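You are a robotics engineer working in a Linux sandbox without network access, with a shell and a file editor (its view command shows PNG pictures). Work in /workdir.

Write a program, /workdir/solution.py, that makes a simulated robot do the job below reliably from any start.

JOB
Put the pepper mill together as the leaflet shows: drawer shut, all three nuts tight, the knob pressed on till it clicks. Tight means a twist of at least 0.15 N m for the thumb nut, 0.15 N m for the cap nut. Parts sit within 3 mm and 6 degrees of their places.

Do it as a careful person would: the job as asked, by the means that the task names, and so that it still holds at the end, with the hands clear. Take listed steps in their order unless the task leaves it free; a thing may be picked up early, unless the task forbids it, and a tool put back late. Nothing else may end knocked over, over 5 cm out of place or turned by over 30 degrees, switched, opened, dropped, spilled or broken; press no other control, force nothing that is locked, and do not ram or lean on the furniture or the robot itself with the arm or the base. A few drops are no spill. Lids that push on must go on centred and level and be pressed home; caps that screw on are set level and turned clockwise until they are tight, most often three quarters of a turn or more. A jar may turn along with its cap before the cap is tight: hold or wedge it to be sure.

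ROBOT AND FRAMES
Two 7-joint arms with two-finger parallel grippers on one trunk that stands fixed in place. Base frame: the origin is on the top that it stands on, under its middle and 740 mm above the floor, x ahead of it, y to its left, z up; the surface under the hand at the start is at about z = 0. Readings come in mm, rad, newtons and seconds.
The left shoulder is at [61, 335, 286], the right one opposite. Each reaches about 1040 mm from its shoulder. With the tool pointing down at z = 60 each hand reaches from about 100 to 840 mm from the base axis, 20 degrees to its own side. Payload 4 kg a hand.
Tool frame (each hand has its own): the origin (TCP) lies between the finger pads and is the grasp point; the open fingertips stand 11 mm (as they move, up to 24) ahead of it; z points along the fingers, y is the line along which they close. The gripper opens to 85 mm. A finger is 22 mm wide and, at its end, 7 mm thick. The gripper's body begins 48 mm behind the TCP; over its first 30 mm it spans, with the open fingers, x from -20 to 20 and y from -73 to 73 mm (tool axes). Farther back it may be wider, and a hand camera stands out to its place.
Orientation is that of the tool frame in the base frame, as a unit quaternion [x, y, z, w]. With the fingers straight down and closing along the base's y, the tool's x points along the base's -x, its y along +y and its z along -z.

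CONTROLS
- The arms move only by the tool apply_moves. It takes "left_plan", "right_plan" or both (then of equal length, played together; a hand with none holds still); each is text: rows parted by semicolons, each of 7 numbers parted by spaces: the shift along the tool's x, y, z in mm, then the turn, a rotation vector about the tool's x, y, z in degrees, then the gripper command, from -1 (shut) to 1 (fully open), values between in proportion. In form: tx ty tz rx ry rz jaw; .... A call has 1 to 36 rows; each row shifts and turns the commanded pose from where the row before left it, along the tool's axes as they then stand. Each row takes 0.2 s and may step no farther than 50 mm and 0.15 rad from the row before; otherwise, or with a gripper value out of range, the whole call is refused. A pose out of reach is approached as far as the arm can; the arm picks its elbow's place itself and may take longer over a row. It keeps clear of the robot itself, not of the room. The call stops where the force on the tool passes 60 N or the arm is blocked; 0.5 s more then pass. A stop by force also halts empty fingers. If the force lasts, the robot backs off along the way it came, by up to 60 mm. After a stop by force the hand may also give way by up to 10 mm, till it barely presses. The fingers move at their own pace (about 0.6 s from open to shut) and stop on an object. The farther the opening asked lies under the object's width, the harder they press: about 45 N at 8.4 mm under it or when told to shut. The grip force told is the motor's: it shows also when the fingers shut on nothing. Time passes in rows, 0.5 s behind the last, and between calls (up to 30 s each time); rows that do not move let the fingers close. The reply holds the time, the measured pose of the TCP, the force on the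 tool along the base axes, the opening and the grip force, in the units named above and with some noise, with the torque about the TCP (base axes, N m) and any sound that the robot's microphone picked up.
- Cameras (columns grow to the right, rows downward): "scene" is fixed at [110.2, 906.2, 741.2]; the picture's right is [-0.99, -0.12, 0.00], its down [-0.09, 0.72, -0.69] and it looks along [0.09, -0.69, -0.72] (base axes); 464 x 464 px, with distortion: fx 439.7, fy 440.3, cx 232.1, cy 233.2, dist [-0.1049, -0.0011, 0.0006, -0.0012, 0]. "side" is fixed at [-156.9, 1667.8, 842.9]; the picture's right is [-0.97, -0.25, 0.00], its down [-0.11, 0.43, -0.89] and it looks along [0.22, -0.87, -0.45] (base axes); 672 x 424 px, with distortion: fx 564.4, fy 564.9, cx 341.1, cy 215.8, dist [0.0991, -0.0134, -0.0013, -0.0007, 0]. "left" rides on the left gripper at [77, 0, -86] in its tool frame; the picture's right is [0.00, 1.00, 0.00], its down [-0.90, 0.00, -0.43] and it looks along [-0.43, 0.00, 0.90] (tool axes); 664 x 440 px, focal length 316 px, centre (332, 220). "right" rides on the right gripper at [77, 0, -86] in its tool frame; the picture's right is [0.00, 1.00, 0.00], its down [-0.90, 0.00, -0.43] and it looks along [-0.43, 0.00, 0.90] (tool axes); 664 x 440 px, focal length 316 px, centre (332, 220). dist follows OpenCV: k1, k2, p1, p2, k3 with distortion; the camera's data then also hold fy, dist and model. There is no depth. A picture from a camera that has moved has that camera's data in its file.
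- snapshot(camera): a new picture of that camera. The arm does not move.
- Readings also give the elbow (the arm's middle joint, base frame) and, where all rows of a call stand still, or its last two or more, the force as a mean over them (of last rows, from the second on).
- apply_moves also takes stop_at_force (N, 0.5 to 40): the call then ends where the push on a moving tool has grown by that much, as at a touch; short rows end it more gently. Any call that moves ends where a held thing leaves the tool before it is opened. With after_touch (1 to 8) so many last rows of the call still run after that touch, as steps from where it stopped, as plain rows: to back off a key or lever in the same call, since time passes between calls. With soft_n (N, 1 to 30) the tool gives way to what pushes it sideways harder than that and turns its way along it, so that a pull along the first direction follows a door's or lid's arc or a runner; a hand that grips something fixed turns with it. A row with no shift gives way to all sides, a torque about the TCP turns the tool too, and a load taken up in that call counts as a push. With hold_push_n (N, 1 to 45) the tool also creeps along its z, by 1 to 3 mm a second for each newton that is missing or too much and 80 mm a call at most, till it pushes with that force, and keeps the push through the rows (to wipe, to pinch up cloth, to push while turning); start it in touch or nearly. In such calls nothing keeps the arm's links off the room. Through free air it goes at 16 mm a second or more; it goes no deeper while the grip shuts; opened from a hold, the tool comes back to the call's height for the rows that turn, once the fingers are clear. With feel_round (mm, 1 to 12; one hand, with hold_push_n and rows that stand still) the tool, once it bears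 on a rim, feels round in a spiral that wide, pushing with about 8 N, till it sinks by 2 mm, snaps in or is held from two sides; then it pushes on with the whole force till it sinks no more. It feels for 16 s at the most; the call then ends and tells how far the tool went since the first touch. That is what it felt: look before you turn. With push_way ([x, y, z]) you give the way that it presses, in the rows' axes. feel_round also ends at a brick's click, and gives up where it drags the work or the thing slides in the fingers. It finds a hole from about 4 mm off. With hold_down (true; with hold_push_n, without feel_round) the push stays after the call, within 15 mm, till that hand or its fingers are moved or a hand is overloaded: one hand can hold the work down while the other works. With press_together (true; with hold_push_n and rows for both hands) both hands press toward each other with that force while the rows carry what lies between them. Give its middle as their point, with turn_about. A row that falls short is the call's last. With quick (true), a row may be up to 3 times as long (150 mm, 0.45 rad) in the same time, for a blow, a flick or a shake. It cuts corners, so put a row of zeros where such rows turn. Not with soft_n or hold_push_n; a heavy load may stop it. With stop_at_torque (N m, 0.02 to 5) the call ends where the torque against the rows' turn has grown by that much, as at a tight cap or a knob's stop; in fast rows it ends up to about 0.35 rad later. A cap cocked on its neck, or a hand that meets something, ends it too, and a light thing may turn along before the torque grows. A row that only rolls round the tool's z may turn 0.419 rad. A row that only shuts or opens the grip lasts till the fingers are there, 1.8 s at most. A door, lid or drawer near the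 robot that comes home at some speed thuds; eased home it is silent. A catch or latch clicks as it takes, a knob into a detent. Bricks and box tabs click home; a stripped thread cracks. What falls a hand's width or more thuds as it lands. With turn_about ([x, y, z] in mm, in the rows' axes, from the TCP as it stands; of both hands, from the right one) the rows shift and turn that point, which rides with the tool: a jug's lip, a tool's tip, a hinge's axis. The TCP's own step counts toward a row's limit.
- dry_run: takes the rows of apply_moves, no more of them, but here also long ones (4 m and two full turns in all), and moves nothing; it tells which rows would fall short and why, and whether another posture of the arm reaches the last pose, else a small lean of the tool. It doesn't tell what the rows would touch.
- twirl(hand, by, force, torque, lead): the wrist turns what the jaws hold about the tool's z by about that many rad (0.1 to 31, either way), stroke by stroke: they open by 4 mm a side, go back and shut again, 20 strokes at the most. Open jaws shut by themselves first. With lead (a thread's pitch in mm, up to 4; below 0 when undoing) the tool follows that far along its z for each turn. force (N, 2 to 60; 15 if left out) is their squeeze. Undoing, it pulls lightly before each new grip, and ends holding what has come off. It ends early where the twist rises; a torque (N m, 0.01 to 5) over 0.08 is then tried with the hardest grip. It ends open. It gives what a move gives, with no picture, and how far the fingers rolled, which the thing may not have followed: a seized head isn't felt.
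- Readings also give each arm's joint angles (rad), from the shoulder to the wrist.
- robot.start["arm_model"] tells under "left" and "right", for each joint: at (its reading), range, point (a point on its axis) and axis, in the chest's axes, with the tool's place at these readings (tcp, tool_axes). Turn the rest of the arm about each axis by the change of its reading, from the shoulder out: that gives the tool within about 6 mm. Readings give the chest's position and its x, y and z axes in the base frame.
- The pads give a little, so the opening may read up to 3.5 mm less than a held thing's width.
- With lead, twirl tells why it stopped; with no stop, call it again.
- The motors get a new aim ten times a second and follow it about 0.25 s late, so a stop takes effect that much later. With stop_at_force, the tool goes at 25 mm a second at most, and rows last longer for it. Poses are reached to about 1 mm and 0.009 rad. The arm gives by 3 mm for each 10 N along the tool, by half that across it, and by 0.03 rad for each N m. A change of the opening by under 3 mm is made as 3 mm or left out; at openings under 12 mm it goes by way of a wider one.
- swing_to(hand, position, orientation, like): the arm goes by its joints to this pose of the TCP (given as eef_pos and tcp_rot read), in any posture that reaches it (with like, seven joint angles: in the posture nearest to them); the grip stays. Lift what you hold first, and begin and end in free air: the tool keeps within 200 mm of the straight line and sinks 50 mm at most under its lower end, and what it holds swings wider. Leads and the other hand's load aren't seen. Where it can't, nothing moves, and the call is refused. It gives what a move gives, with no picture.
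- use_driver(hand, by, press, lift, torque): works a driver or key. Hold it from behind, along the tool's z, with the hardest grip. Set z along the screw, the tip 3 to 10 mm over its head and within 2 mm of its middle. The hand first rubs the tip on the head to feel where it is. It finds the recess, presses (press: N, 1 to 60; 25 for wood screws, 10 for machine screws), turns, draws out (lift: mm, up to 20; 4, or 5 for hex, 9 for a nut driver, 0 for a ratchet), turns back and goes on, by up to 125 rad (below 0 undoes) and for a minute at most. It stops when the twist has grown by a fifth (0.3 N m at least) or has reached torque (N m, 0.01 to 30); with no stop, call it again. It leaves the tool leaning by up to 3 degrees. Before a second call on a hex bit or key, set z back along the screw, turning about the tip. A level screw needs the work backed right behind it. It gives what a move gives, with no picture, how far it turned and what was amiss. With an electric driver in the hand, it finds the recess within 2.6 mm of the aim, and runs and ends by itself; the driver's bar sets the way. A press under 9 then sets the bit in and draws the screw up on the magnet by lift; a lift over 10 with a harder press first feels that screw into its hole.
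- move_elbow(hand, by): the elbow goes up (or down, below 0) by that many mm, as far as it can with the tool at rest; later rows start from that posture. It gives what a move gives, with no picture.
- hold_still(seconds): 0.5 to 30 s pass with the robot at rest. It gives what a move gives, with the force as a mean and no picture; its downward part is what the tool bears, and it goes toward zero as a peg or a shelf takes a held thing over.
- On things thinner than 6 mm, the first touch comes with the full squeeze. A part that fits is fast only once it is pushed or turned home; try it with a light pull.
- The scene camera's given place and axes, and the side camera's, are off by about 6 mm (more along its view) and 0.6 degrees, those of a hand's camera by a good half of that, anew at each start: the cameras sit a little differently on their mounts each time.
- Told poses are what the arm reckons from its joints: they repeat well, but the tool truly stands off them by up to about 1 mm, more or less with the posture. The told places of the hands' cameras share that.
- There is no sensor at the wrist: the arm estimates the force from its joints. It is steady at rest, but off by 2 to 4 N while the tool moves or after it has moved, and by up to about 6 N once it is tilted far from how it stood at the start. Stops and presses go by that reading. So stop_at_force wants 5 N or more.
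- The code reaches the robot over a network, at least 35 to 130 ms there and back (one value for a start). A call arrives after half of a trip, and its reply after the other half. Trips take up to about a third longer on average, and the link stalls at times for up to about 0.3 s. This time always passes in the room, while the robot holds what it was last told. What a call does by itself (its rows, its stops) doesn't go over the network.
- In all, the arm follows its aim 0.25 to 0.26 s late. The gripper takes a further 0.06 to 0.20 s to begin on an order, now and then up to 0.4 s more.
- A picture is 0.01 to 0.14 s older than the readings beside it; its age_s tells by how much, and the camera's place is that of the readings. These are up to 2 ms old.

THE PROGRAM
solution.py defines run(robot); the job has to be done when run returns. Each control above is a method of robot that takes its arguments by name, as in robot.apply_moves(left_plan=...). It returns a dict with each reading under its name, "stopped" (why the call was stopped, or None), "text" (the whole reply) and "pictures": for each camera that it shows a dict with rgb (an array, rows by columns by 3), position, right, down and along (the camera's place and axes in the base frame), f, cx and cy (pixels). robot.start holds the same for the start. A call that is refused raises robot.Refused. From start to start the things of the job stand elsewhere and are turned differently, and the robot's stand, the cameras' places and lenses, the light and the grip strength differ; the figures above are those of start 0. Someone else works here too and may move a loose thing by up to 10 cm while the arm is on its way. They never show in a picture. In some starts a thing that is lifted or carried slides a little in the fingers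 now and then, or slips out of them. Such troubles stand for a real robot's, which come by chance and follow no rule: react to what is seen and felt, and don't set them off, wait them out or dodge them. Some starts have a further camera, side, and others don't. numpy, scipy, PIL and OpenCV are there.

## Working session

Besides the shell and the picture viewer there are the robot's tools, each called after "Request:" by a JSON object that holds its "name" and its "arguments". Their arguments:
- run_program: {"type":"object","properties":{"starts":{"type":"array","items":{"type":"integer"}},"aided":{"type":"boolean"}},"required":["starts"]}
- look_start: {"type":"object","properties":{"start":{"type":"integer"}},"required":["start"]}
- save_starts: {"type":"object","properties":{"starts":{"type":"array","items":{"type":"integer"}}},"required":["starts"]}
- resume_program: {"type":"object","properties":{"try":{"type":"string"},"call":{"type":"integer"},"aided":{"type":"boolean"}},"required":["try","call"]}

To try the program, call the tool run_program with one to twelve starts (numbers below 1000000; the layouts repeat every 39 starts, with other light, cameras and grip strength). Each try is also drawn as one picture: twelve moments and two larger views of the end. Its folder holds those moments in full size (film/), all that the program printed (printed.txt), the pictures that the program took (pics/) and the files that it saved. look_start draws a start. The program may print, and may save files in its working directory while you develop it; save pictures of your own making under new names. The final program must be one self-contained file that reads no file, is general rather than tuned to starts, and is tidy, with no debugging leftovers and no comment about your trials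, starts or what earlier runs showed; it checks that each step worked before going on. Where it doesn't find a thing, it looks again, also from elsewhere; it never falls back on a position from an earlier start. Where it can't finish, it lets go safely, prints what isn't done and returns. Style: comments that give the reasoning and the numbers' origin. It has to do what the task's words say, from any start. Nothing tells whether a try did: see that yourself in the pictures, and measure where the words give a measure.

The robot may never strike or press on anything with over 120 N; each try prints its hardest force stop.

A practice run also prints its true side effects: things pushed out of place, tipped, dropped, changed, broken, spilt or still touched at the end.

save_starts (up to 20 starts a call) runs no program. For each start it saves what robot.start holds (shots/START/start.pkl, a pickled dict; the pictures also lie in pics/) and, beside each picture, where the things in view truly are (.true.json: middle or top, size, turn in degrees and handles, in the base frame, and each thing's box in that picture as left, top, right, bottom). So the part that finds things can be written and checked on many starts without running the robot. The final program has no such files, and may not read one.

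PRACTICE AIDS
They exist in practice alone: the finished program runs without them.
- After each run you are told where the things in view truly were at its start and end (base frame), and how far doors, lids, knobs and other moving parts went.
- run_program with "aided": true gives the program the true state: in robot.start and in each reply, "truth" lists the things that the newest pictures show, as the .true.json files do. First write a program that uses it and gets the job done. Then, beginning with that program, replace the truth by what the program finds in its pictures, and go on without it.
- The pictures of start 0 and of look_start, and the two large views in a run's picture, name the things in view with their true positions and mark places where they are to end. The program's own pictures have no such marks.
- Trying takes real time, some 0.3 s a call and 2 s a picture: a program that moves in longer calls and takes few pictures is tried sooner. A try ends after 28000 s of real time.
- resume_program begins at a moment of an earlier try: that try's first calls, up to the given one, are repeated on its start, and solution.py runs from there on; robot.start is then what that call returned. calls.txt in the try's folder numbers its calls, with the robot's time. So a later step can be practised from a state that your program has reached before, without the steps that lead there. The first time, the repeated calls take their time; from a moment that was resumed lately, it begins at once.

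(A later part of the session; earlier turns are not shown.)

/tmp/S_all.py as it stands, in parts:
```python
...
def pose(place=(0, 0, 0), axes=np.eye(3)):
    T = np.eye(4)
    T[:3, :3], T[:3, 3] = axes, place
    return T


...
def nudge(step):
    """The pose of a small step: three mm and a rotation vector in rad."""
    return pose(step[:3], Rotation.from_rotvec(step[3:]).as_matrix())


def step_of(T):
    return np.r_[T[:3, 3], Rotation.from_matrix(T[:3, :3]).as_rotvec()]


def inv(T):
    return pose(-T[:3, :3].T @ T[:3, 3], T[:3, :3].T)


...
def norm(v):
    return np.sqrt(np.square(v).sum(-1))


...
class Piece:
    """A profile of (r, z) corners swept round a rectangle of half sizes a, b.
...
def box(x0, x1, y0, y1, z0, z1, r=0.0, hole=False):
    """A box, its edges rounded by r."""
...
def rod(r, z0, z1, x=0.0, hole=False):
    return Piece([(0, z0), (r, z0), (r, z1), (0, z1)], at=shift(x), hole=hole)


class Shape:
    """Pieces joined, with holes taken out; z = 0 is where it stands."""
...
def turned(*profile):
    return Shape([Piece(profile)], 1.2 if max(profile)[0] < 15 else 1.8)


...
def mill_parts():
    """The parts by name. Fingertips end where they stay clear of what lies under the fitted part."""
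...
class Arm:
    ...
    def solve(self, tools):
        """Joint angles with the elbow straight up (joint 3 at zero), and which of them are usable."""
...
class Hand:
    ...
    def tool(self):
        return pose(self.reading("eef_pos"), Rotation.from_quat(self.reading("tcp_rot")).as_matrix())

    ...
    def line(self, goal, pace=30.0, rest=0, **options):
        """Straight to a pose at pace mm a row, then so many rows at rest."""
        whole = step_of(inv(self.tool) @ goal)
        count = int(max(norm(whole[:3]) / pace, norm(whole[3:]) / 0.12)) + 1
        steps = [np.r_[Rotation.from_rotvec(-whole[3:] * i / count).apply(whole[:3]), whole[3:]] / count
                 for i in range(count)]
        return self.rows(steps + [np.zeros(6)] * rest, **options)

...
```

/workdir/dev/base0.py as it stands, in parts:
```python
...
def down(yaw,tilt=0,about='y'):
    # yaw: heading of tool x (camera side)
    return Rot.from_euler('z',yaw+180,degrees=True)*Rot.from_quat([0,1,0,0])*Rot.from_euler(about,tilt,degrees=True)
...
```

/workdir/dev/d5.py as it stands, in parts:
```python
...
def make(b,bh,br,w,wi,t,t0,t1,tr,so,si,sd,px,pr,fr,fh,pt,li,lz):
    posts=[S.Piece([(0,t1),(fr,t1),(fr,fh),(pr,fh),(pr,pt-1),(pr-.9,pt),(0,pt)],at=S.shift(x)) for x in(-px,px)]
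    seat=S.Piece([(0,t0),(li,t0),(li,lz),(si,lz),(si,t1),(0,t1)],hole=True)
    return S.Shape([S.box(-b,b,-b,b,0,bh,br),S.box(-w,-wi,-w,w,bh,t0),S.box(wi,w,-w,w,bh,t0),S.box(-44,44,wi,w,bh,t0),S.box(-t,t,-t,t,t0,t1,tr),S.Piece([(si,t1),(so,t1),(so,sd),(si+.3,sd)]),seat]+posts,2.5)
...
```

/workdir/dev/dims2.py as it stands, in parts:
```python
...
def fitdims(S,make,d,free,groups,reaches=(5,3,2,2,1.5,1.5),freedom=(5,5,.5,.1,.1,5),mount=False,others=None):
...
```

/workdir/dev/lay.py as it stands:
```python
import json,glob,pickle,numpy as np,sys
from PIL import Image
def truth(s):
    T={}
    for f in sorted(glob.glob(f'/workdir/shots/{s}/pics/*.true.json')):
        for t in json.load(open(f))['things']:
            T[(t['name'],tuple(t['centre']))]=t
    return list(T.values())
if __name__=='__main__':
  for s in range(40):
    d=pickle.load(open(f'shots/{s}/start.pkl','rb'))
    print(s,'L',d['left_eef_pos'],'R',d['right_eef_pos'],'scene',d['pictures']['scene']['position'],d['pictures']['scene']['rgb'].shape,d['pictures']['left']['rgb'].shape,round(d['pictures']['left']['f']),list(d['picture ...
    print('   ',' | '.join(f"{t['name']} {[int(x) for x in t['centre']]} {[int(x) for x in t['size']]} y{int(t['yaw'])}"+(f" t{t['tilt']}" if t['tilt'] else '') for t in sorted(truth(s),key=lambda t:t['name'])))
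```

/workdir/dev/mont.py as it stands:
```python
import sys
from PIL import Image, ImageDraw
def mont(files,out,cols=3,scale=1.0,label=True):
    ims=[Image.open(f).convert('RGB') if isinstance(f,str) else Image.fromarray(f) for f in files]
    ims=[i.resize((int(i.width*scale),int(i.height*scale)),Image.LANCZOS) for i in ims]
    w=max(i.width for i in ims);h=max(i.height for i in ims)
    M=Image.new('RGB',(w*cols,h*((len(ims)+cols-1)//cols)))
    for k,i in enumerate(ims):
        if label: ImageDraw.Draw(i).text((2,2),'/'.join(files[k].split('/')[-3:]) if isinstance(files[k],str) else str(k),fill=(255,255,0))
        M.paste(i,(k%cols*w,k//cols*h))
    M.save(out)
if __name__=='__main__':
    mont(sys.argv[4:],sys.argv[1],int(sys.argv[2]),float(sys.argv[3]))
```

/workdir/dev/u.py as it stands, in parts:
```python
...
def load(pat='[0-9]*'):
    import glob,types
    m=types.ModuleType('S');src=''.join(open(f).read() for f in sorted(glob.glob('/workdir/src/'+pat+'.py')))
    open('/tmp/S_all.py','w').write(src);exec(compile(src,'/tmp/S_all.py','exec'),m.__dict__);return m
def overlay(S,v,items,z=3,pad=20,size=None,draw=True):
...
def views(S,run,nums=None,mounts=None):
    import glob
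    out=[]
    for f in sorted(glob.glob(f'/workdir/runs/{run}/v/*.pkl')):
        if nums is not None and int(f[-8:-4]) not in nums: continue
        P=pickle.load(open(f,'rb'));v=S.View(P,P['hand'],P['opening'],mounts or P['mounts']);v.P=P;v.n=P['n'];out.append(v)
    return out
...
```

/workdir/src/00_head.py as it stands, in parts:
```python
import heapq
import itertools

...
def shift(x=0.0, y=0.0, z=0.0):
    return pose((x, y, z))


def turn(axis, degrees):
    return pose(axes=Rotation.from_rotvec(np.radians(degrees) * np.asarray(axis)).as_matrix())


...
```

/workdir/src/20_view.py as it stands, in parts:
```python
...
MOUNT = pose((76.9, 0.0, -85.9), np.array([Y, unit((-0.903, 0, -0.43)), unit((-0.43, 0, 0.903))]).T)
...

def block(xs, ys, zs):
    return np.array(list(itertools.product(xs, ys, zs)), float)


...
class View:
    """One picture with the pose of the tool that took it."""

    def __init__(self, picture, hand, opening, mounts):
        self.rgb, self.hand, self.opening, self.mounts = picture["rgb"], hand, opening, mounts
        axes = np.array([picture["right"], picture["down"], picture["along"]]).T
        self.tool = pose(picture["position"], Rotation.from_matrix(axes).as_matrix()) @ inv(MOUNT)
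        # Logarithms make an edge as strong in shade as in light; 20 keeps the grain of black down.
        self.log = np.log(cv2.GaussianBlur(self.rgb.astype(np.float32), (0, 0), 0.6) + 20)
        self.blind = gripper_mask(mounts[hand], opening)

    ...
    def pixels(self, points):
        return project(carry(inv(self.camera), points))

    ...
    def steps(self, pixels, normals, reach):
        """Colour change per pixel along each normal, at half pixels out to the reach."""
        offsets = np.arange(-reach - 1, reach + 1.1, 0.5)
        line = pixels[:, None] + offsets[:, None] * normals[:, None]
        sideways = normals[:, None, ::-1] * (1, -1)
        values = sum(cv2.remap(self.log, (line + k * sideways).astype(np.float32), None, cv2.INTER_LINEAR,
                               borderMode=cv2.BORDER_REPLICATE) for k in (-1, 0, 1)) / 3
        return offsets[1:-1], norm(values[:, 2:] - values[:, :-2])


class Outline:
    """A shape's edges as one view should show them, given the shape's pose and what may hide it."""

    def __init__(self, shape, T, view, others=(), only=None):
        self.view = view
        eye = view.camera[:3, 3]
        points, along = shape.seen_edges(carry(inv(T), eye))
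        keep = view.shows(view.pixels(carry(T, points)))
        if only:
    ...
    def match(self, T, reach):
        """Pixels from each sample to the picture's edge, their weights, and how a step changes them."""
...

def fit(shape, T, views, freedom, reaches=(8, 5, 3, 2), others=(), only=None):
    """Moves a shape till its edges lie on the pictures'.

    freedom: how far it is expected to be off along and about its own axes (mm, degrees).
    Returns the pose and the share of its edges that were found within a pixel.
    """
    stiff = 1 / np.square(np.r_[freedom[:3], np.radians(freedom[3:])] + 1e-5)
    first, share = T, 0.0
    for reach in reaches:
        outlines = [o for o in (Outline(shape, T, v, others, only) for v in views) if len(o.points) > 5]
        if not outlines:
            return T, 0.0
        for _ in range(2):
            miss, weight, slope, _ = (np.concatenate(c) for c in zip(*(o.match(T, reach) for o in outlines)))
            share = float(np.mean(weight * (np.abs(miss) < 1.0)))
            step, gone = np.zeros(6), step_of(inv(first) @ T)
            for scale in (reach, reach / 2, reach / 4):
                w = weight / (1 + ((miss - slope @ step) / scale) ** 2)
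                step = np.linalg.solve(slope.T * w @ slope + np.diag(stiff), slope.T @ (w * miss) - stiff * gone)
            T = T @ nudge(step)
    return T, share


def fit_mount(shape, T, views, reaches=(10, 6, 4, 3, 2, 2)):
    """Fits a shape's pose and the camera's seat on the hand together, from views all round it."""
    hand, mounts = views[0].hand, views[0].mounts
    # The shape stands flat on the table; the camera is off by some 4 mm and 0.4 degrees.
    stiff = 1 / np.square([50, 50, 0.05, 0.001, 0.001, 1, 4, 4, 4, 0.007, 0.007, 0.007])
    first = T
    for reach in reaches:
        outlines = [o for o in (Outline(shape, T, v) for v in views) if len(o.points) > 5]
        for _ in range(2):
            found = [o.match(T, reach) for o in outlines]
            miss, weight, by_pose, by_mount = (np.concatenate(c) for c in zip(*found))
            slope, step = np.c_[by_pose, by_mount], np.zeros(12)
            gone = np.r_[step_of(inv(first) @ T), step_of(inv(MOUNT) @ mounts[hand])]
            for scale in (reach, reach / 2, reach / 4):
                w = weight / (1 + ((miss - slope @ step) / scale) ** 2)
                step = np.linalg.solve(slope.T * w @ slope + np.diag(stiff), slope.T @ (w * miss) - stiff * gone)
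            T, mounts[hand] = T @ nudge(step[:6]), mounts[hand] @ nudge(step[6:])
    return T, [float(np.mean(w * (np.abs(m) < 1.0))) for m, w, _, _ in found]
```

View /workdir/pics/lay.png

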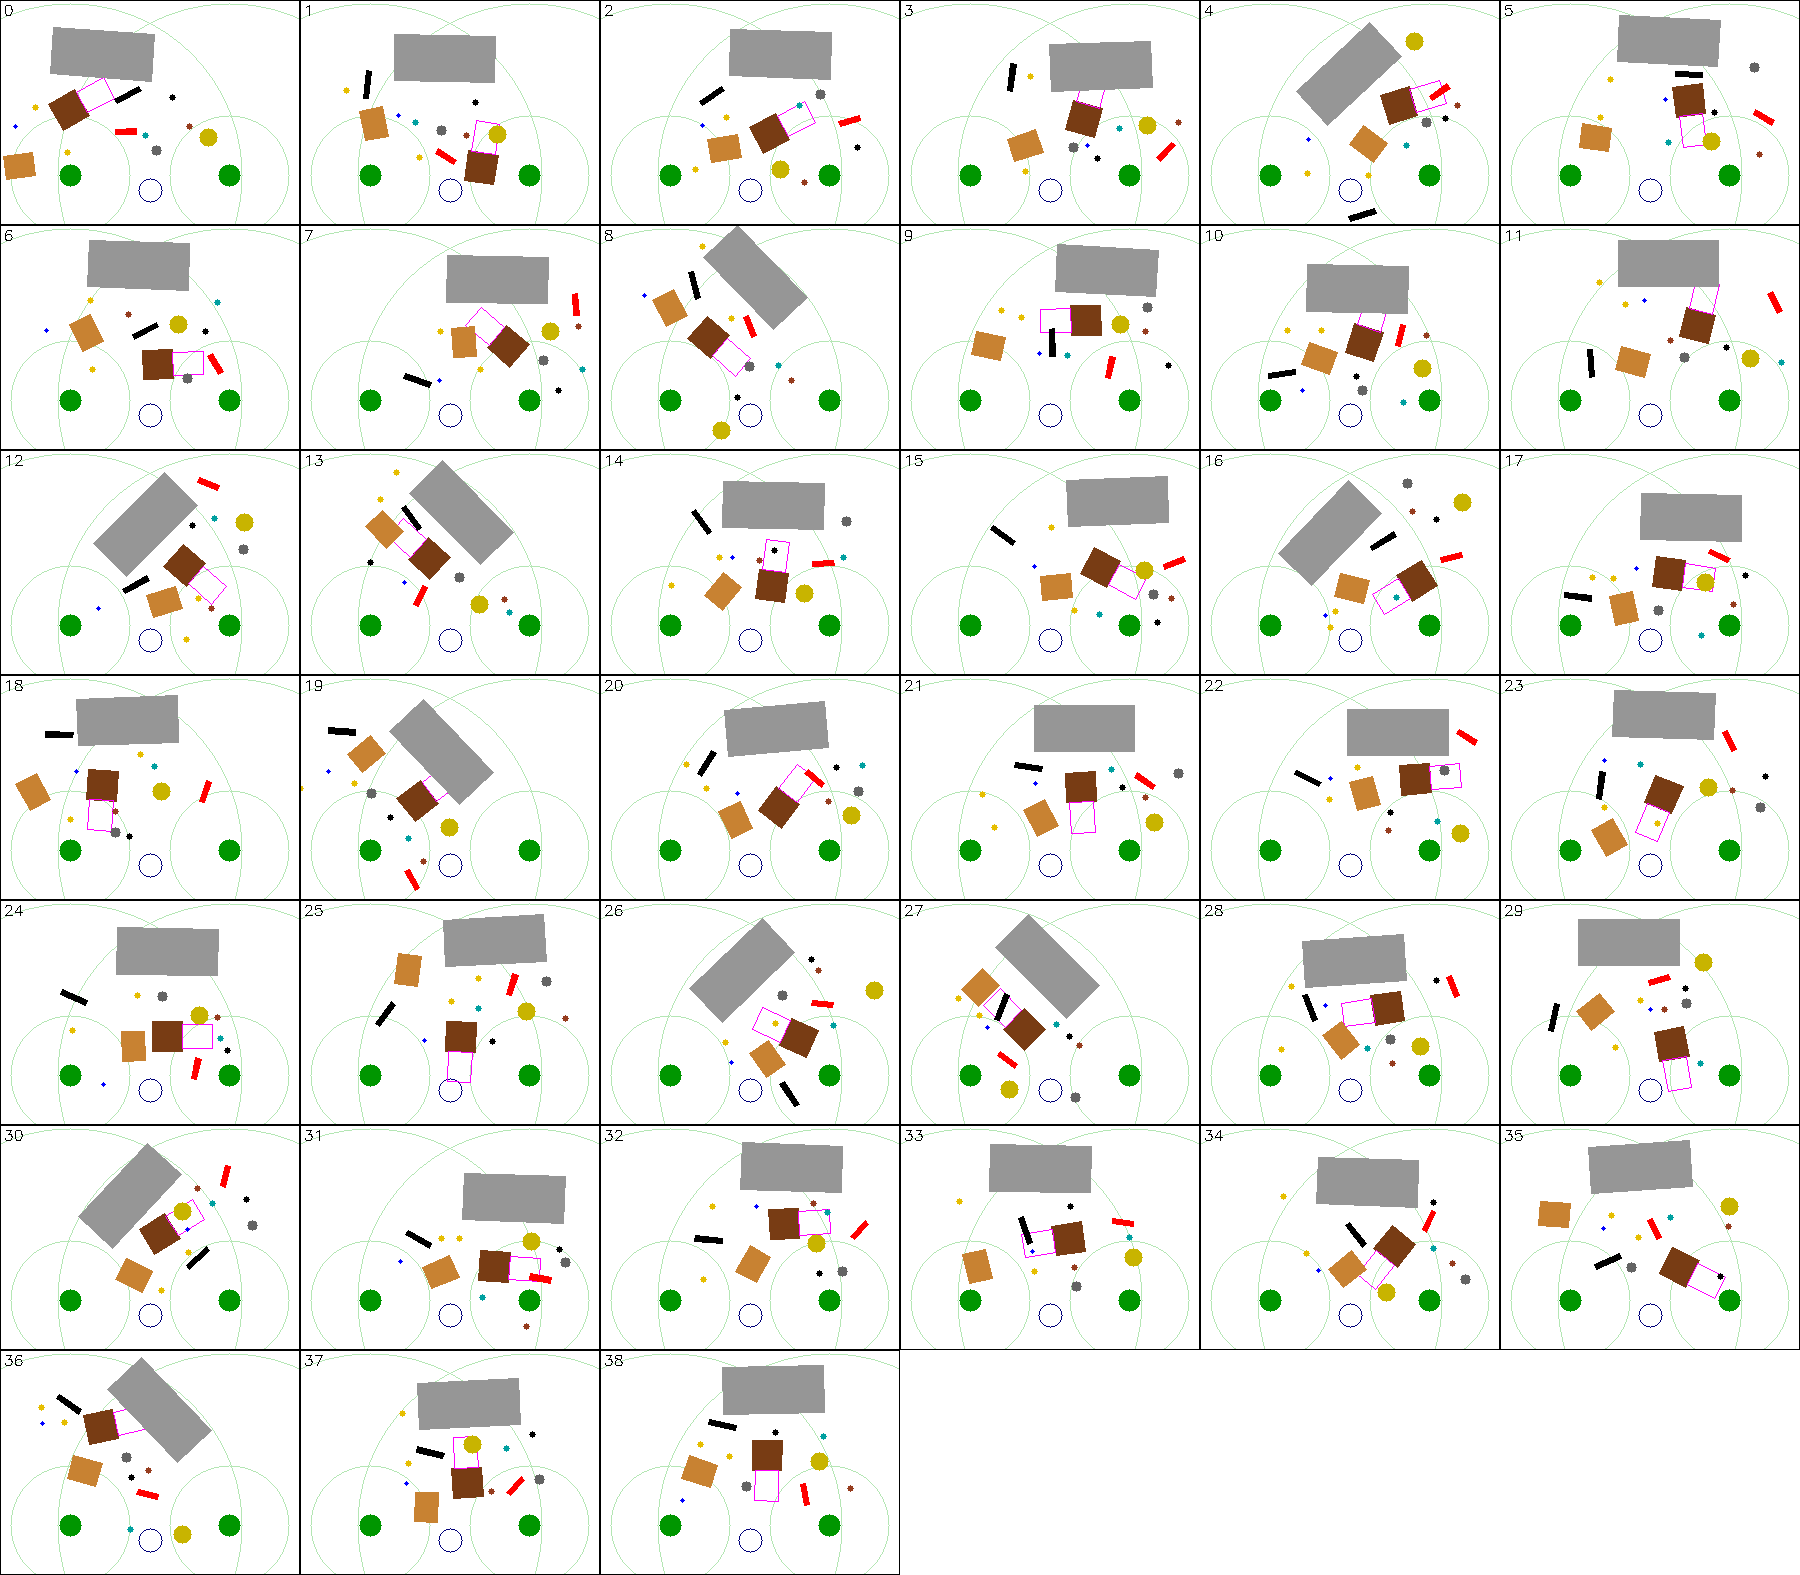

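```bash
cd /workdir && python3 - <<'EOF'
import re
s=open('src/20_view.py').read()
old=s[s.index('    def __init__(self, picture, hand, opening, mounts):'):s.index('        # Logarithms make')]
s=s.replace(old,'''    def __init__(self, rgb, hand, tool, opening, mounts):
        # The tool's pose is that of the readings, which the moves go by; the picture's own is a mm off it.
        self.rgb, self.hand, self.tool, self.opening, self.mounts = rgb, hand, tool, opening, mounts
''')
old=s[s.index('def fit(shape'):s.index('def fit_mount')]
s=s.replace(old,'''def robust_step(miss, weight, slope, stiff, gone, reach):
    """Least squares that heeds far edges less and less, held by springs to where the fit began."""
    step = np.zeros(len(stiff))
    for scale in (reach, reach / 2, reach / 4):
        w = weight / (1 + ((miss - slope @ step) / scale) ** 2)
        step = np.linalg.solve(slope.T * w @ slope + np.diag(stiff), slope.T @ (w * miss) - stiff * gone)
    return step


def fit(shape, T, views, freedom, reaches=(8, 5, 3, 2), others=(), only=None, axes=np.eye(3)):
    """Moves a shape till its edges lie on the pictures'.

    freedom: how far it is expected to be off along and about the axes (mm, degrees).
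    Returns the pose and the share of its edges that were found within a pixel.
    """
    stiff = 1 / np.square(np.r_[freedom[:3], np.radians(freedom[3:])] + 1e-5)
    gone, share = np.zeros(6), 0.0
    for reach in reaches:
        outlines = [o for o in (Outline(shape, T, v, others, only) for v in views) if len(o.points) > 5]
        if not outlines:
            return T, 0.0
        for _ in range(2):
            miss, weight, slope, _ = (np.concatenate(c) for c in zip(*(o.match(T, reach) for o in outlines)))
            share = float(np.mean(weight * (np.abs(miss) < 1.0)))
            to_own = np.kron(np.eye(2), T[:3, :3].T @ axes)
            step = robust_step(miss, weight, slope @ to_own, stiff, gone, reach)
            T, gone = T @ nudge(to_own @ step), gone + step
    return T, share


''')
old=s[s.index('            slope, step = np.c_[by_pose'):s.index('            T, mounts[hand] = T @')]
s=s.replace(old,'''            gone = np.r_[step_of(inv(first) @ T), step_of(inv(MOUNT) @ mounts[hand])]
            step = robust_step(miss, weight, np.c_[by_pose, by_mount], stiff, gone, reach)
''')
open('src/20_view.py','w').write(s)
u=open('dev/u.py').read()
u=u.replace("v=S.View(P,P['hand'],P['opening'],mounts or P['mounts'])","h=P['hand'];v=S.View(P['rgb'],h,S.pose(P['state'][h+'_eef_pos'],S.Rotation.from_quat(P['state'][h+'_tcp_rot']).as_matrix()),P['opening'],mounts or P['mounts'])")
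open('dev/u.py','w').write(u)
EOF
cd dev && cat > d9.py <<'EOF'
from dims2 import *
S=load();parts=S.mill_parts();ALL={}
for s in (25,14,18):
    m={h:S.MOUNT.copy() for h in S.HANDS};V=views(S,f'006_start{s}',None,m);ALL[s]=V
    for W in (V[:4],V[4:8]): S.fit_mount(parts['case'].shape,V[0].P['parts']['case'][0],W)
def groups(name):
    G=[];H=[];F=[]
    for s,V in ALL.items():
        i=[k for k,v in enumerate(V) if any(n==name for n,_ in v.P['loads'].values())][0]
        G.append([V[i-1].P['parts'][name][0],[V[i-1]]]);v=V[i];H.append([v.tool@v.P['loads'][v.hand][1],[v]])
        v=V[i+1];F.append([v.P['parts'][name][0],[v]])
    return G,H,F
if __name__=='__main__':
  ims=[]
  for n in list(parts)[2:10]:
    G,H,F=groups(n);o=n
    for g,h in zip(G,H):
        g[0],a=S.fit(parts[n].shape,g[0],g[1],(3,3,0,0,0,0 if parts[n].symmetry==0 else 3),(5,3,2));T,b=S.fit(parts[n].shape,h[0],h[1],(2,2,.2,.3,.3,.3),(5,3,2));h[0]=T;o+=' | %.2f %.2f'%(a,b)
        if n in('ring burr','hopper'): ims+=[overlay(S,x[1][0],[(parts[n].shape,x[0])],size=380,pad=8) for x in (g,h)]
    print(o)
  mont(ims,'../pics/a.png',4,1)
EOF
python3 d9.py
```

```text
ring burr | 0.48 0.67 | 0.39 0.42 | 0.67 0.78
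shaft | 0.84 0.91 | 0.78 0.86 | 0.86 0.91
hopper | 0.76 0.56 | 0.71 0.63 | 0.72 0.54
bridge | 0.89 0.96 | 0.86 0.60 | 0.81 0.95
thumb nut 1 | 0.97 0.95 | 0.87 0.82 | 0.92 0.93
thumb nut 2 | 0.98 0.97 | 0.88 0.93 | 0.99 0.83
spacer | 0.96 0.91 | 0.97 0.80 | 0.96 0.92
crank | 0.97 0.95 | 0.90 0.86 | 0.97 0.92
```

View /workdir/pics/a.png

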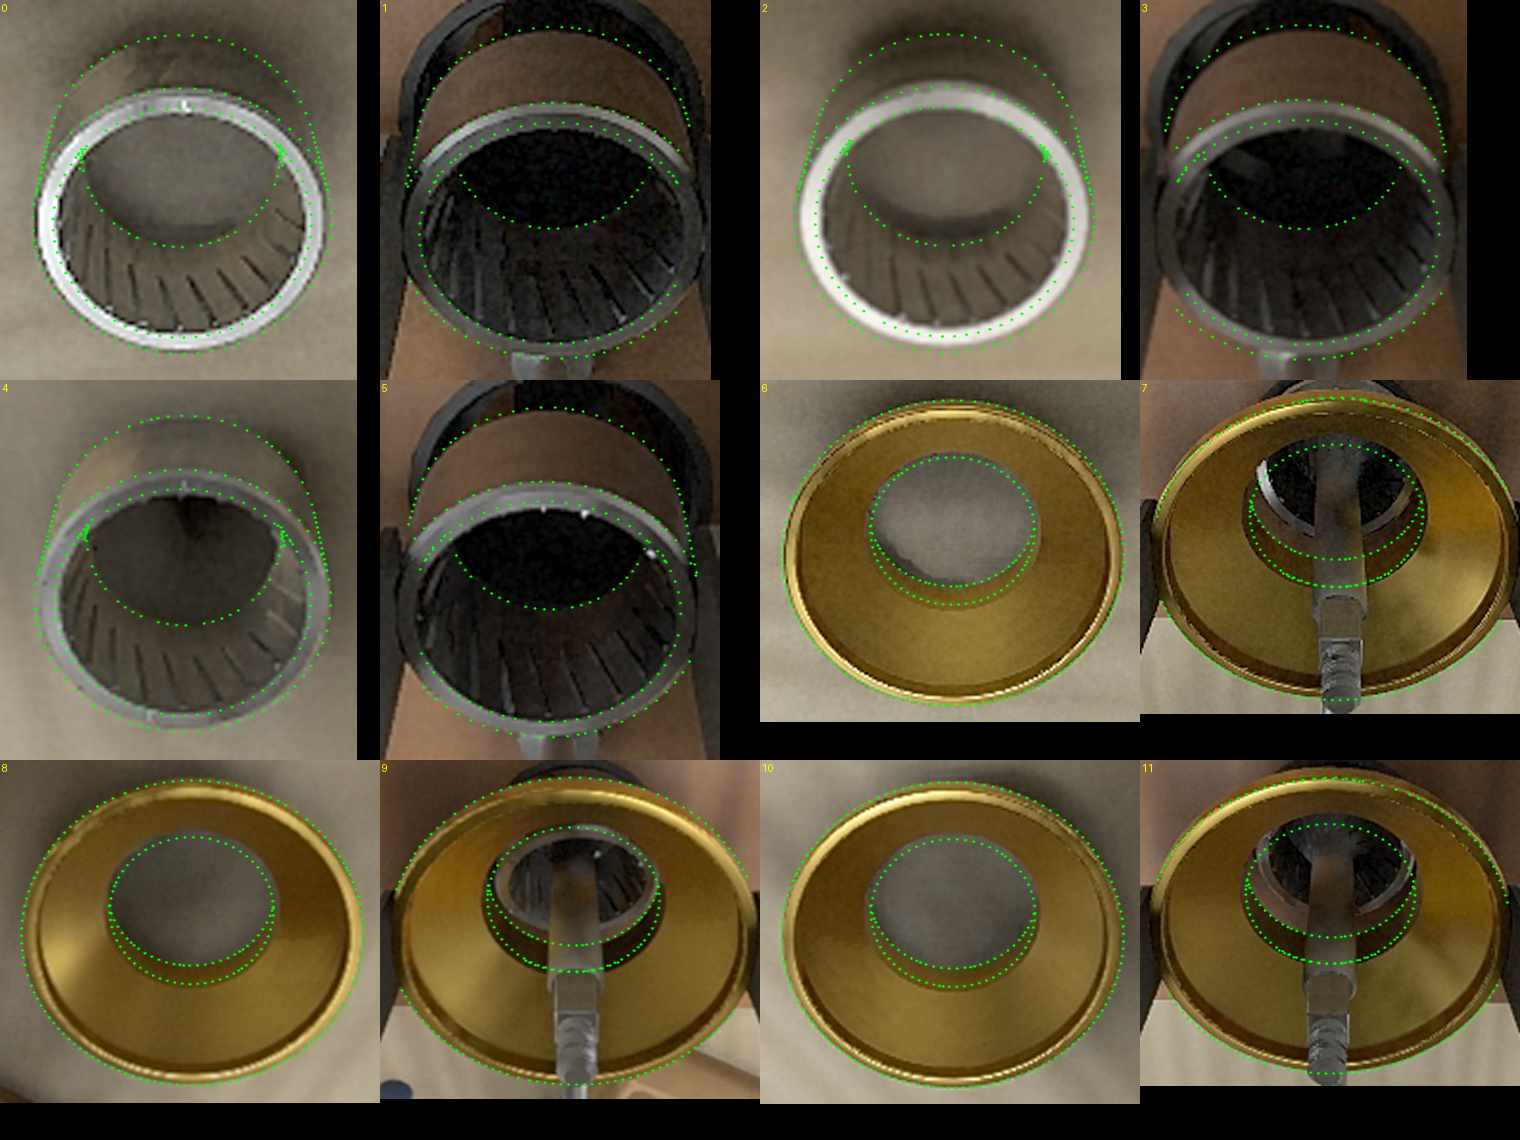

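```bash
cd /workdir/dev && cat > d10.py <<'EOF'
from d9 import *
ims=[]
def go(n,make,d,fixed=()):
    G,H,F=groups(n);sh=make(**d)
    for g in G+H: g[0],a=S.fit(sh,g[0],g[1],(3,3,0,0,0,0 if parts[n].symmetry==0 else 3),(5,3,2))
    sh=fitdims(S,make,d,[k for k in d if k not in fixed],G+H,reaches=(3,3,2,2,1.5,1.5),freedom=(5,5,.1,.1,.1,5 if parts[n].symmetry else .01))
    print(n,[round(S.fit(sh,g[0],g[1],(1,1,0,0,0,0),(2,))[1],2) for g in G+H])
    if n in('ring burr','hopper','shaft'): ims.extend(overlay(S,x[1][0],[(sh,x[0])],size=380,pad=8) for x in (G[0],G[2],H[0],H[2]))
go('ring burr',lambda ro,ri,rb,zb,rt:S.turned((rb,0),(ro,0),(rt,22),(ri,22),(rb,zb)),dict(ro=19.6,rt=19.8,ri=16.5,rb=14.8,zb=8),('zb',))
go('hopper',lambda r,ri,zi,rb,b,h:S.turned((rb,0),(24.3,0),(24.3,11),(r-1.6,h-2*b),(r-.3*b,h-1.7*b),(r,h-b),(r-.13*b,h-.5*b),(r-.5*b,h-.13*b),(r-b,h),(r-1.7*b,h-.3*b),(r-2*b,h-b),(ri,zi)),dict(r=36,ri=20.4,zi=11,rb=20.6,b=1.5,h=30),('h',))
go('thumb nut 1',lambda r,rt,ri,z1:S.turned((ri,0),(7.5,0),(7.5,3),(r,z1),(r,13),(rt,14),(ri,14)),dict(r=10.9,rt=10,ri=3.3,z1=4.5))
go('spacer',lambda r,rb,ri:S.turned((ri,0),(rb,0),(r,17),(ri,17)),dict(r=8.9,rb=8.9,ri=5.3))
go('shaft',lambda r0,z1,r2,z2,r,s,z3,z4,rt,zt:S.Shape([S.Piece([(0,0),(r0-1,0),(r0,1),(r0,z1),(r2,z2),(r,z2+2),(r,z3),(0,z3)]),S.box(-s,s,-s,s,z3,z4),S.Piece([(0,z4),(rt,z4),(rt,zt-1),(rt-.9,zt),(0,zt)])]),dict(r0=13.5,z1=5,r2=6.5,z2=23,r=5,s=3.5,z3=71,z4=80,rt=2.9,zt=91))
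go('bridge',lambda l,w,a,b:S.Shape([S.box(-l,l,-w,w,0,10),S.rod(a,0,10,hole=True),S.rod(b,0,10,46,hole=True),S.rod(b,0,10,-46,hole=True)]),dict(l=57,w=11,a=5.6,b=3.7))
mont(ims,'../pics/a.png',4,1)
EOF
python3 d10.py
```

```text
{'ro': 19.61, 'rt': 19.17, 'ri': 16.59, 'rb': 14.41, 'zb': 8.0} share 0.846 mad 0.379
ring burr [0.92, 0.88, 0.9, 0.97, 0.57, 0.93]
{'r': 35.45, 'ri': 20.55, 'zi': 12.08, 'rb': 20.73, 'b': 1.2, 'h': 30.0} share 0.906 mad 0.316
hopper [0.95, 0.96, 0.94, 0.87, 0.87, 0.88]
{'r': 10.65, 'rt': 9.91, 'ri': 3.15, 'z1': 4.34} share 0.959 mad 0.296
thumb nut 1 [0.97, 0.94, 0.95, 0.97, 0.89, 0.99]
{'r': 8.79, 'rb': 8.76, 'ri': 5.21} share 0.926 mad 0.231
spacer [0.97, 0.97, 0.96, 0.91, 0.84, 0.89]
{'r0': 13.39, 'z1': 6.69, 'r2': 5.78, 'z2': 24.22, 'r': 4.93, 's': 3.48, 'z3': 72.76, 'z4': 81.98, 'rt': 3.02, 'zt': 91.51} share 0.876 mad 0.267
shaft [0.86, 0.81, 0.92, 0.9, 0.84, 0.91]
{'l': 56.23, 'w': 10.81, 'a': 5.59, 'b': 3.7} share 0.858 mad 0.28
bridge [0.92, 0.91, 0.92, 0.87, 0.67, 0.79]
```

View /workdir/pics/a.png

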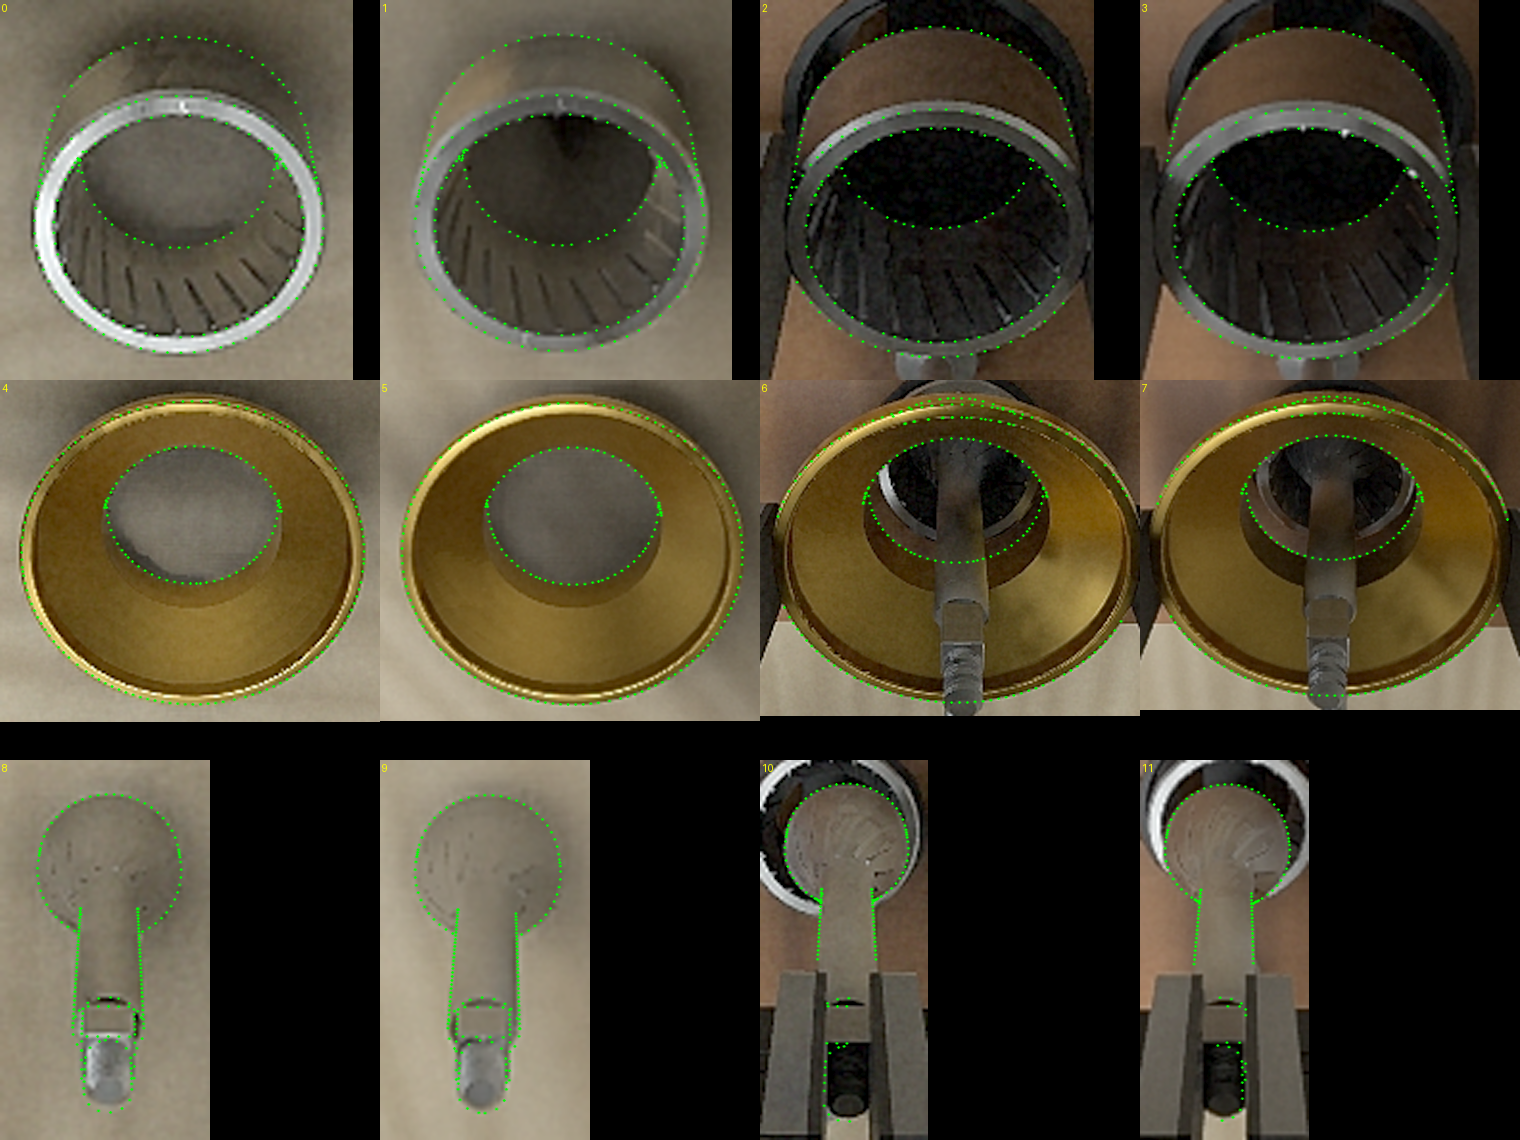

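```bash
cd /workdir && python3 - <<'EOF'
s=open('src/20_view.py').read()
old=s[s.index('        # Logarithms make'):s.index('        self.blind = ')]
s=s.replace(old,'''        self.smooth = cv2.GaussianBlur(rgb.astype(np.float32), (0, 0), 0.6)
        # Edges count against the light around them, to be as strong in shade; 20 keeps the grain of black down.
        self.light = np.exp(cv2.GaussianBlur(np.log(self.smooth + 20), (0, 0), 6))
''')
old=s[s.index('        values = sum(cv2.remap'):s.index('class Outline')]
s=s.replace(old,'''        values = sum(sample(self.smooth, line + k * sideways) for k in (-1, 0, 1)) / 3
        return offsets[1:-1], norm((values[:, 2:] - values[:, :-2]) / sample(self.light, line[:, 1:-1]))


''')
s=s.replace('''def block(xs''','''def sample(image, pixels):
    return cv2.remap(image, pixels.astype(np.float32), None, cv2.INTER_LINEAR, borderMode=cv2.BORDER_REPLICATE)


def block(xs''')
open('src/20_view.py','w').write(s)
EOF
cd dev && sed -i 's/,"t0")/,"t0","sd")/; s/sd=70/sd=68.2/' d5.py && python3 d5.py && python3 d10.py
```

```text
{'b': 62.0, 'bh': 8.19, 'br': 2.0, 'w': 55.0, 'wi': 43.0, 't': 59.05, 't0': 50.3, 't1': 68.18, 'tr': 0.0, 'so': 23.71, 'si': 20.74, 'sd': 68.2, 'px': 46.16, 'pr': 2.93, 'fr': 6.94, 'fh': 71.48, 'pt': 119.05, 'li': 16.01, 'lz': 56.01} share 0.912 mad 0.246
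[222.51 -45.53   0.02  -0.03  -0.03 -92.15] [-0.19 -1.71 -0.08  0.15  0.02  0.03]
[221.69 -45.45  -0.01  -0.03  -0.01 -92.3 ] [-0.81  0.1  -0.54 -0.23 -0.31 -0.14]
[224.54 -90.38   0.02   0.02  -0.02  81.52] [-1.19  0.34  1.18 -0.09 -0.27 -0.12]
[224.62 -90.72   0.07   0.03   0.    81.76] [ 1.06  1.49  5.81 -0.06 -0.11 -0.07]
[331.69 198.63  -0.04  -0.03   0.02 -94.07] [ 4.34  0.4  -1.9   0.25  0.13 -0.02]
[332.09 197.36  -0.04   0.     0.   -93.54] [ 1.44  0.19 -2.94 -0.31 -0.31 -0.17]
{'ro': 19.56, 'rt': 19.05, 'ri': 16.66, 'rb': 14.4, 'zb': 8.0} share 0.863 mad 0.206
ring burr [0.91, 0.88, 0.93, 0.97, 0.52, 0.94]
{'r': 35.33, 'ri': 20.48, 'zi': 11.91, 'rb': 20.66, 'b': 1.07, 'h': 30.0} share 0.915 mad 0.287
hopper [0.95, 0.96, 0.95, 0.9, 0.85, 0.92]
{'r': 10.71, 'rt': 9.81, 'ri': 3.2, 'z1': 4.63} share 0.976 mad 0.25
thumb nut 1 [1.0, 0.98, 0.98, 0.98, 0.88, 0.98]
{'r': 8.82, 'rb': 8.78, 'ri': 5.26} share 0.937 mad 0.188
spacer [0.97, 0.96, 0.95, 0.92, 0.86, 0.91]
{'r0': 13.38, 'z1': 6.59, 'r2': 5.6, 'z2': 24.54, 'r': 4.93, 's': 3.44, 'z3': 72.72, 'z4': 81.6, 'rt': 3.09, 'zt': 91.07} share 0.895 mad 0.243
shaft [0.86, 0.82, 0.93, 0.94, 0.89, 0.94]
{'l': 56.22, 'w': 10.82, 'a': 5.61, 'b': 3.86} share 0.872 mad 0.264
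bridge [0.93, 0.91, 0.93, 0.91, 0.67, 0.82]
```

```bash
cd /workdir && cat > src/15_parts.py <<'EOF'


# ----------------------------------------------------------------------------
# The mill: its parts as measured in close pictures, their places as the leaflet shows them
# ----------------------------------------------------------------------------

POST_X, POST_TOP = 46.0, 121.0   # the two threaded posts, in the case's frame
SHAFT_FOOT, SHAFT_TOP = 56.0, 147.0
SQUARE_FOOT, SQUARE_TOP = 127.0, 136.0  # the shaft's 7 mm square, which takes the crank
CRANK_REACH = 68.0               # from the square hole to the knob's pin
RUN_DOWN = 6.0                   # a nut rests this high on its thread's first turn; the pitch is 1 mm


def case_shape():
    posts = [Piece([(0, 68), (7, 68), (7, 71.5), (2.9, 71.5), (2.9, 118.5), (1.8, 120), (0, 120)], at=shift(x))
             for x in (-POST_X, POST_X)]
    seat = Piece([(0, 50), (16, 50), (16, 57), (20.6, 57), (20.6, 68), (0, 68)], hole=True)
    return Shape([box(-62, 62, -62, 62, 0, 8, 2), box(-55, -43, -55, 55, 8, 50.3), box(43, 55, -55, 55, 8, 50.3),
                  box(-44, 44, 43, 55, 8, 50.3), box(-59, 59, -59, 59, 50.3, 68),
                  seat, rod(23.7, 67.6, 68, hole=True)] + posts, 2.5)


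def drawer_shape():
    wall = [(0, 0), (3.4, 0), (4.8, 0.6), (5.4, 2), (5.4, 33.2), (5.1, 34.2), (4.4, 34.9), (3.4, 35.2), (2, 35.2),
            (1, 34.9), (0.3, 34.2), (0.11, 33.2), (0.11, 4), (0, 4)]
    knob = [(0, 42), (4.2, 42), (4.2, 51), (8.6, 51), (8.6, 60.5), (7.1, 62), (0, 62)]
    return Shape([Piece(wall, 36.6, 42.7, shift(0, 13.9)), box(-49, 49, -42, -34.2, 0, 39.6, 2),
                  Piece(knob, at=shift(z=21) @ turn(X, 90))], 2.5)


def shaft_shape():
    """The square is drawn round: it is too small and shiny to be seen, and is felt for instead."""
    return turned((0, 0), (12.5, 0), (13.5, 1), (13.5, 6), (6, 23), (5, 25), (5, 72), (3.9, 72), (3.9, 81),
                  (3, 81), (3, 90), (2, 91), (0, 91))


def bridge_shape():
    return Shape([box(-56.5, 56.5, -10.9, 10.9, 0, 10), rod(5.6, 0, 10, hole=True),
                  rod(3.8, 0, 10, POST_X, hole=True), rod(3.8, 0, 10, -POST_X, hole=True)])


def crank_shape():
    return Shape([box(-11, 11, -11, 11, 0, 9), box(10, CRANK_REACH, -7, 7, 0, 8.9), rod(10, 0, 9, CRANK_REACH),
                  rod(3, 9, 24, CRANK_REACH), box(-3.9, 3.9, -3.9, 3.9, 0, 9, hole=True)], 1.2)


def turned(*profile):
    return Shape([Piece(profile)], 1.2 if max(profile)[0] < 15 else 1.8)


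# A place for the fingers: the middle of where they touch, the width there, and the line along which
# they close (None: any line across a turned part).
Hold = namedtuple("Hold", "point width across", defaults=[None])

# A way to lie on the table after a fall: tipped about an own axis by so many degrees. Turned back
# by the second angle and let go, the part comes to stand, or at least to lie on its side.
Rest = namedtuple("Rest", "axis tipped back")
ON_SIDE, ON_HEAD = Rest(Y, 90, 90), Rest(Y, 180, 90)


class Part:
    """One loose part: what it is like, where it belongs and where it was last seen."""

    def __init__(self, name, shape, colour, symmetry, goal, holds, tips, ledges=(), rests=()):
        self.name, self.shape, self.colour, self.rests = name, shape, colour, rests
        self.symmetry = symmetry  # degrees after which it looks the same again; 0 if it is round
        self.goal = goal          # its final pose in the case's frame
        self.holds = holds        # it is fitted by the first, from above
        self.tips = tips          # the fingertips then end at this height on it, clear of what lies under it
        self.ledges = ledges      # heights of its foot at which it may catch on its way down
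        self.pose = None
        self.fitted = False


def mill_parts():
    """The parts by name, in the leaflet's order."""
    ring = turned((14.4, 0), (19.6, 0), (20, 1), (20, 19), (19.1, 22), (16.6, 22), (14.4, 8))
    hopper = turned((20.7, 0), (24.3, 0), (24.3, 11), (34, 27.6), (35.3, 28), (35.7, 28.8), (35.5, 29.4),
                    (35.1, 29.8), (34.5, 30), (33.7, 29.6), (33.3, 28.8), (20.5, 12))
    thumb = turned((3.2, 0), (7.5, 0), (7.5, 3), (10.8, 4.6), (10.8, 13), (9.8, 14), (3.2, 14))
    spacer = turned((5.3, 0), (8.8, 0), (8.8, 17), (5.3, 17))
    cap = turned((3.3, 0), (9, 0), (10.9, 2.5), (10.9, 13), (8, 17), (4, 18.7), (0, 19), (0, 13), (3.3, 13))
    knob = turned((3.2, 0), (8, 0), (8, 5), (13, 13), (13, 22), (9, 28), (5, 29.7), (0, 30), (0, 16), (3.2, 16))
    on_shaft = (SHAFT_TOP, SQUARE_TOP, SQUARE_FOOT)
    parts = [
        # The case is held with one finger in the burr's seat and one outside its top, or by a post.
        Part("case", case_shape(), "walnut", 360, np.eye(4),
             [Hold((0, y, 64), 41.8, Y) for y in (38.1, -38.1)] + [Hold((x, 0, 88), 6, X) for x in (46, -46)], 60),
        Part("drawer", drawer_shape(), "oak", 360, shift(0, -20.8, 8),
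             [Hold((0, -57.5, 21), 17.2, X)] + [Hold((x, 5, 22), 5.4, X) for x in (39.3, -39.3)], 14),
        Part("ring burr", ring, "steel", 0, shift(z=58), [Hold((0, 0, 11), 40)], 12, [68], [ON_SIDE, ON_HEAD]),
        Part("shaft", shaft_shape(), "steel", 0, shift(z=SHAFT_FOOT), [Hold((0, 0, 48), 10)], 54, [80, 66],
             [Rest(Y, 97, 97)]),
        Part("hopper", hopper, "brass", 0, shift(z=70), [Hold((0, 0, 28.5), 72), Hold((0, 0, 4), 48.6)], 21, [80],
             [Rest(Y, 68, 68), Rest(Y, 180, 112)]),
        Part("bridge", bridge_shape(), "black", 180, shift(z=100), [Hold((0, 0, 6), 22, Y), Hold((20, 0, 5), 10, Z)],
             2, [*on_shaft, POST_TOP], [Rest(X, 90, 45)]),
        *(Part(f"thumb nut {k}", thumb, "brass", 0, shift(x, 0, 110), [Hold((0, 0, 9), 21.8)], 4.5, [POST_TOP],
               [ON_SIDE, ON_HEAD]) for k, x in ((1, POST_X), (2, -POST_X))),
        Part("spacer", spacer, "blue", 0, shift(z=110), [Hold((0, 0, 8.5), 17.8)], 3, on_shaft, [ON_SIDE]),
        Part("crank", crank_shape(), "red", 360, shift(z=SQUARE_FOOT),
             [Hold((0, 0, 5), 22, Y), Hold((30, 0, 5), 14, Y), Hold((30, 0, 4.5), 9, Z)], 1.8, on_shaft[:2],
             [Rest(X, 90, 45), Rest(-X, 90, 45), Rest(Y, 169, 98)]),
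        Part("cap nut", cap, "black", 0, shift(z=SQUARE_TOP), [Hold((0, 0, 8), 21.8)], 4, [SHAFT_TOP],
             [ON_SIDE, ON_HEAD]),
        Part("knob", knob, "walnut", 0, shift(CRANK_REACH, 0, SQUARE_TOP), [Hold((0, 0, 17), 26)], 9, [151],
             [ON_SIDE, ON_HEAD]),
    ]
    return {part.name: part for part in parts}
EOF
sed -i 's/^import itertools$/import itertools\nfrom collections import namedtuple/' src/00_head.py
cat dev/fake.py; cat dev/lay.py; grep -n "def \|^[a-zA-Z]" dev/kin0.py | head -20
```

```text
# kinematic stand-in for the robot, to catch plain errors before a real try
import sys,os,pickle,importlib.util,numpy as np
sys.path.insert(0,'/workdir/dev')
from lay import truth
spec=importlib.util.spec_from_file_location('sol','/workdir/solution.py');S=importlib.util.module_from_spec(spec);spec.loader.exec_module(S)
class Fake:
    class Refused(Exception): pass
    def __init__(s,k):
        s.start=pickle.load(open(f'/workdir/shots/{k}/start.pkl','rb'));s.start['truth']=truth(k);s.st=dict(s.start)
        s.arm={h:S.Arm(s.start['arm_model'][h],np.array(s.start['chest position'])) for h in S.HANDS}
    def T(s,h): return S.pose(s.st[h+'_eef_pos'],S.Rotation.from_quat(s.st[h+'_tcp_rot']).as_matrix())
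    def set(s,h,T,dt,q=None):
        s.st=dict(s.st);s.st[h+'_eef_pos']=T[:3,3].round(1).tolist();s.st[h+'_tcp_rot']=S.Rotation.from_matrix(T[:3,:3]).as_quat()
        s.st[h+'_joint angles']=s.arm[h].solve(T)[0][0] if q is None else q;s.st['time_s']+=dt;s.st['text']='time_s';return s.st
    def swing_to(s,hand,position,orientation,like):
        return s.set(hand,S.pose(position,S.Rotation.from_quat(orientation).as_matrix()),.8+2.9*np.abs(np.array(like)-s.st[hand+'_joint angles']).max(),like)
    def apply_moves(s,**k):
        h='left' if 'left_plan' in k else 'right';T=s.T(h);rows=[np.array(r.split(),float) for r in k[h+'_plan'].split(';')]
        for r in rows: T=T@S.nudge(np.r_[r[:3],np.radians(r[3:6])])
        s.st[h+'_width']=max((r[6]+1)*42.5,s.width(h));return s.set(h,T,.6+.2*len(rows))
    def width(s,h): return 7
    def twirl(s,**k): return s.st
    def snapshot(s,camera):
        C=s.T(camera)@S.MOUNT
        return dict(truth=s.start['truth'],pictures={camera:dict(rgb=np.zeros((440,664,3),np.uint8),position=C[:3,3],right=C[:3,0],down=C[:3,1],along=C[:3,2])})
if __name__=='__main__':
    os.makedirs('/tmp/fake',exist_ok=True);os.chdir('/tmp/fake')
    for k in sys.argv[1:]: S.run(Fake(int(k)));os.system('tail -n 4 log.txt | cut -c1-200')
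import json,glob,pickle,numpy as np,sys
from PIL import Image
def truth(s):
    T={}
    for f in sorted(glob.glob(f'/workdir/shots/{s}/pics/*.true.json')):
        for t in json.load(open(f))['things']:
            T[(t['name'],tuple(t['centre']))]=t
    return list(T.values())
if __name__=='__main__':
  for s in range(40):
    d=pickle.load(open(f'shots/{s}/start.pkl','rb'))
    print(s,'L',d['left_eef_pos'],'R',d['right_eef_pos'],'scene',d['pictures']['scene']['position'],d['pictures']['scene']['rgb'].shape,d['pictures']['left']['rgb'].shape,round(d['pictures']['left']['f']),list(d['pictures']),d['chest position'])
    print('   ',' | '.join(f"{t['name']} {[int(x) for x in t['centre']]} {[int(x) for x in t['size']]} y{int(t['yaw'])}"+(f" t{t['tilt']}" if t['tilt'] else '') for t in sorted(truth(s),key=lambda t:t['name'])))
1:def skew(a): return np.array([[0,-a[2],a[1]],[a[2],0,-a[0]],[-a[1],a[0],0]])
2:class Arm:
3:    def __init__(s,m,chest):
9:    def fk(s,Q):
15:    def ik(s,p,R):
28:def sw(b,h,p,R):
```

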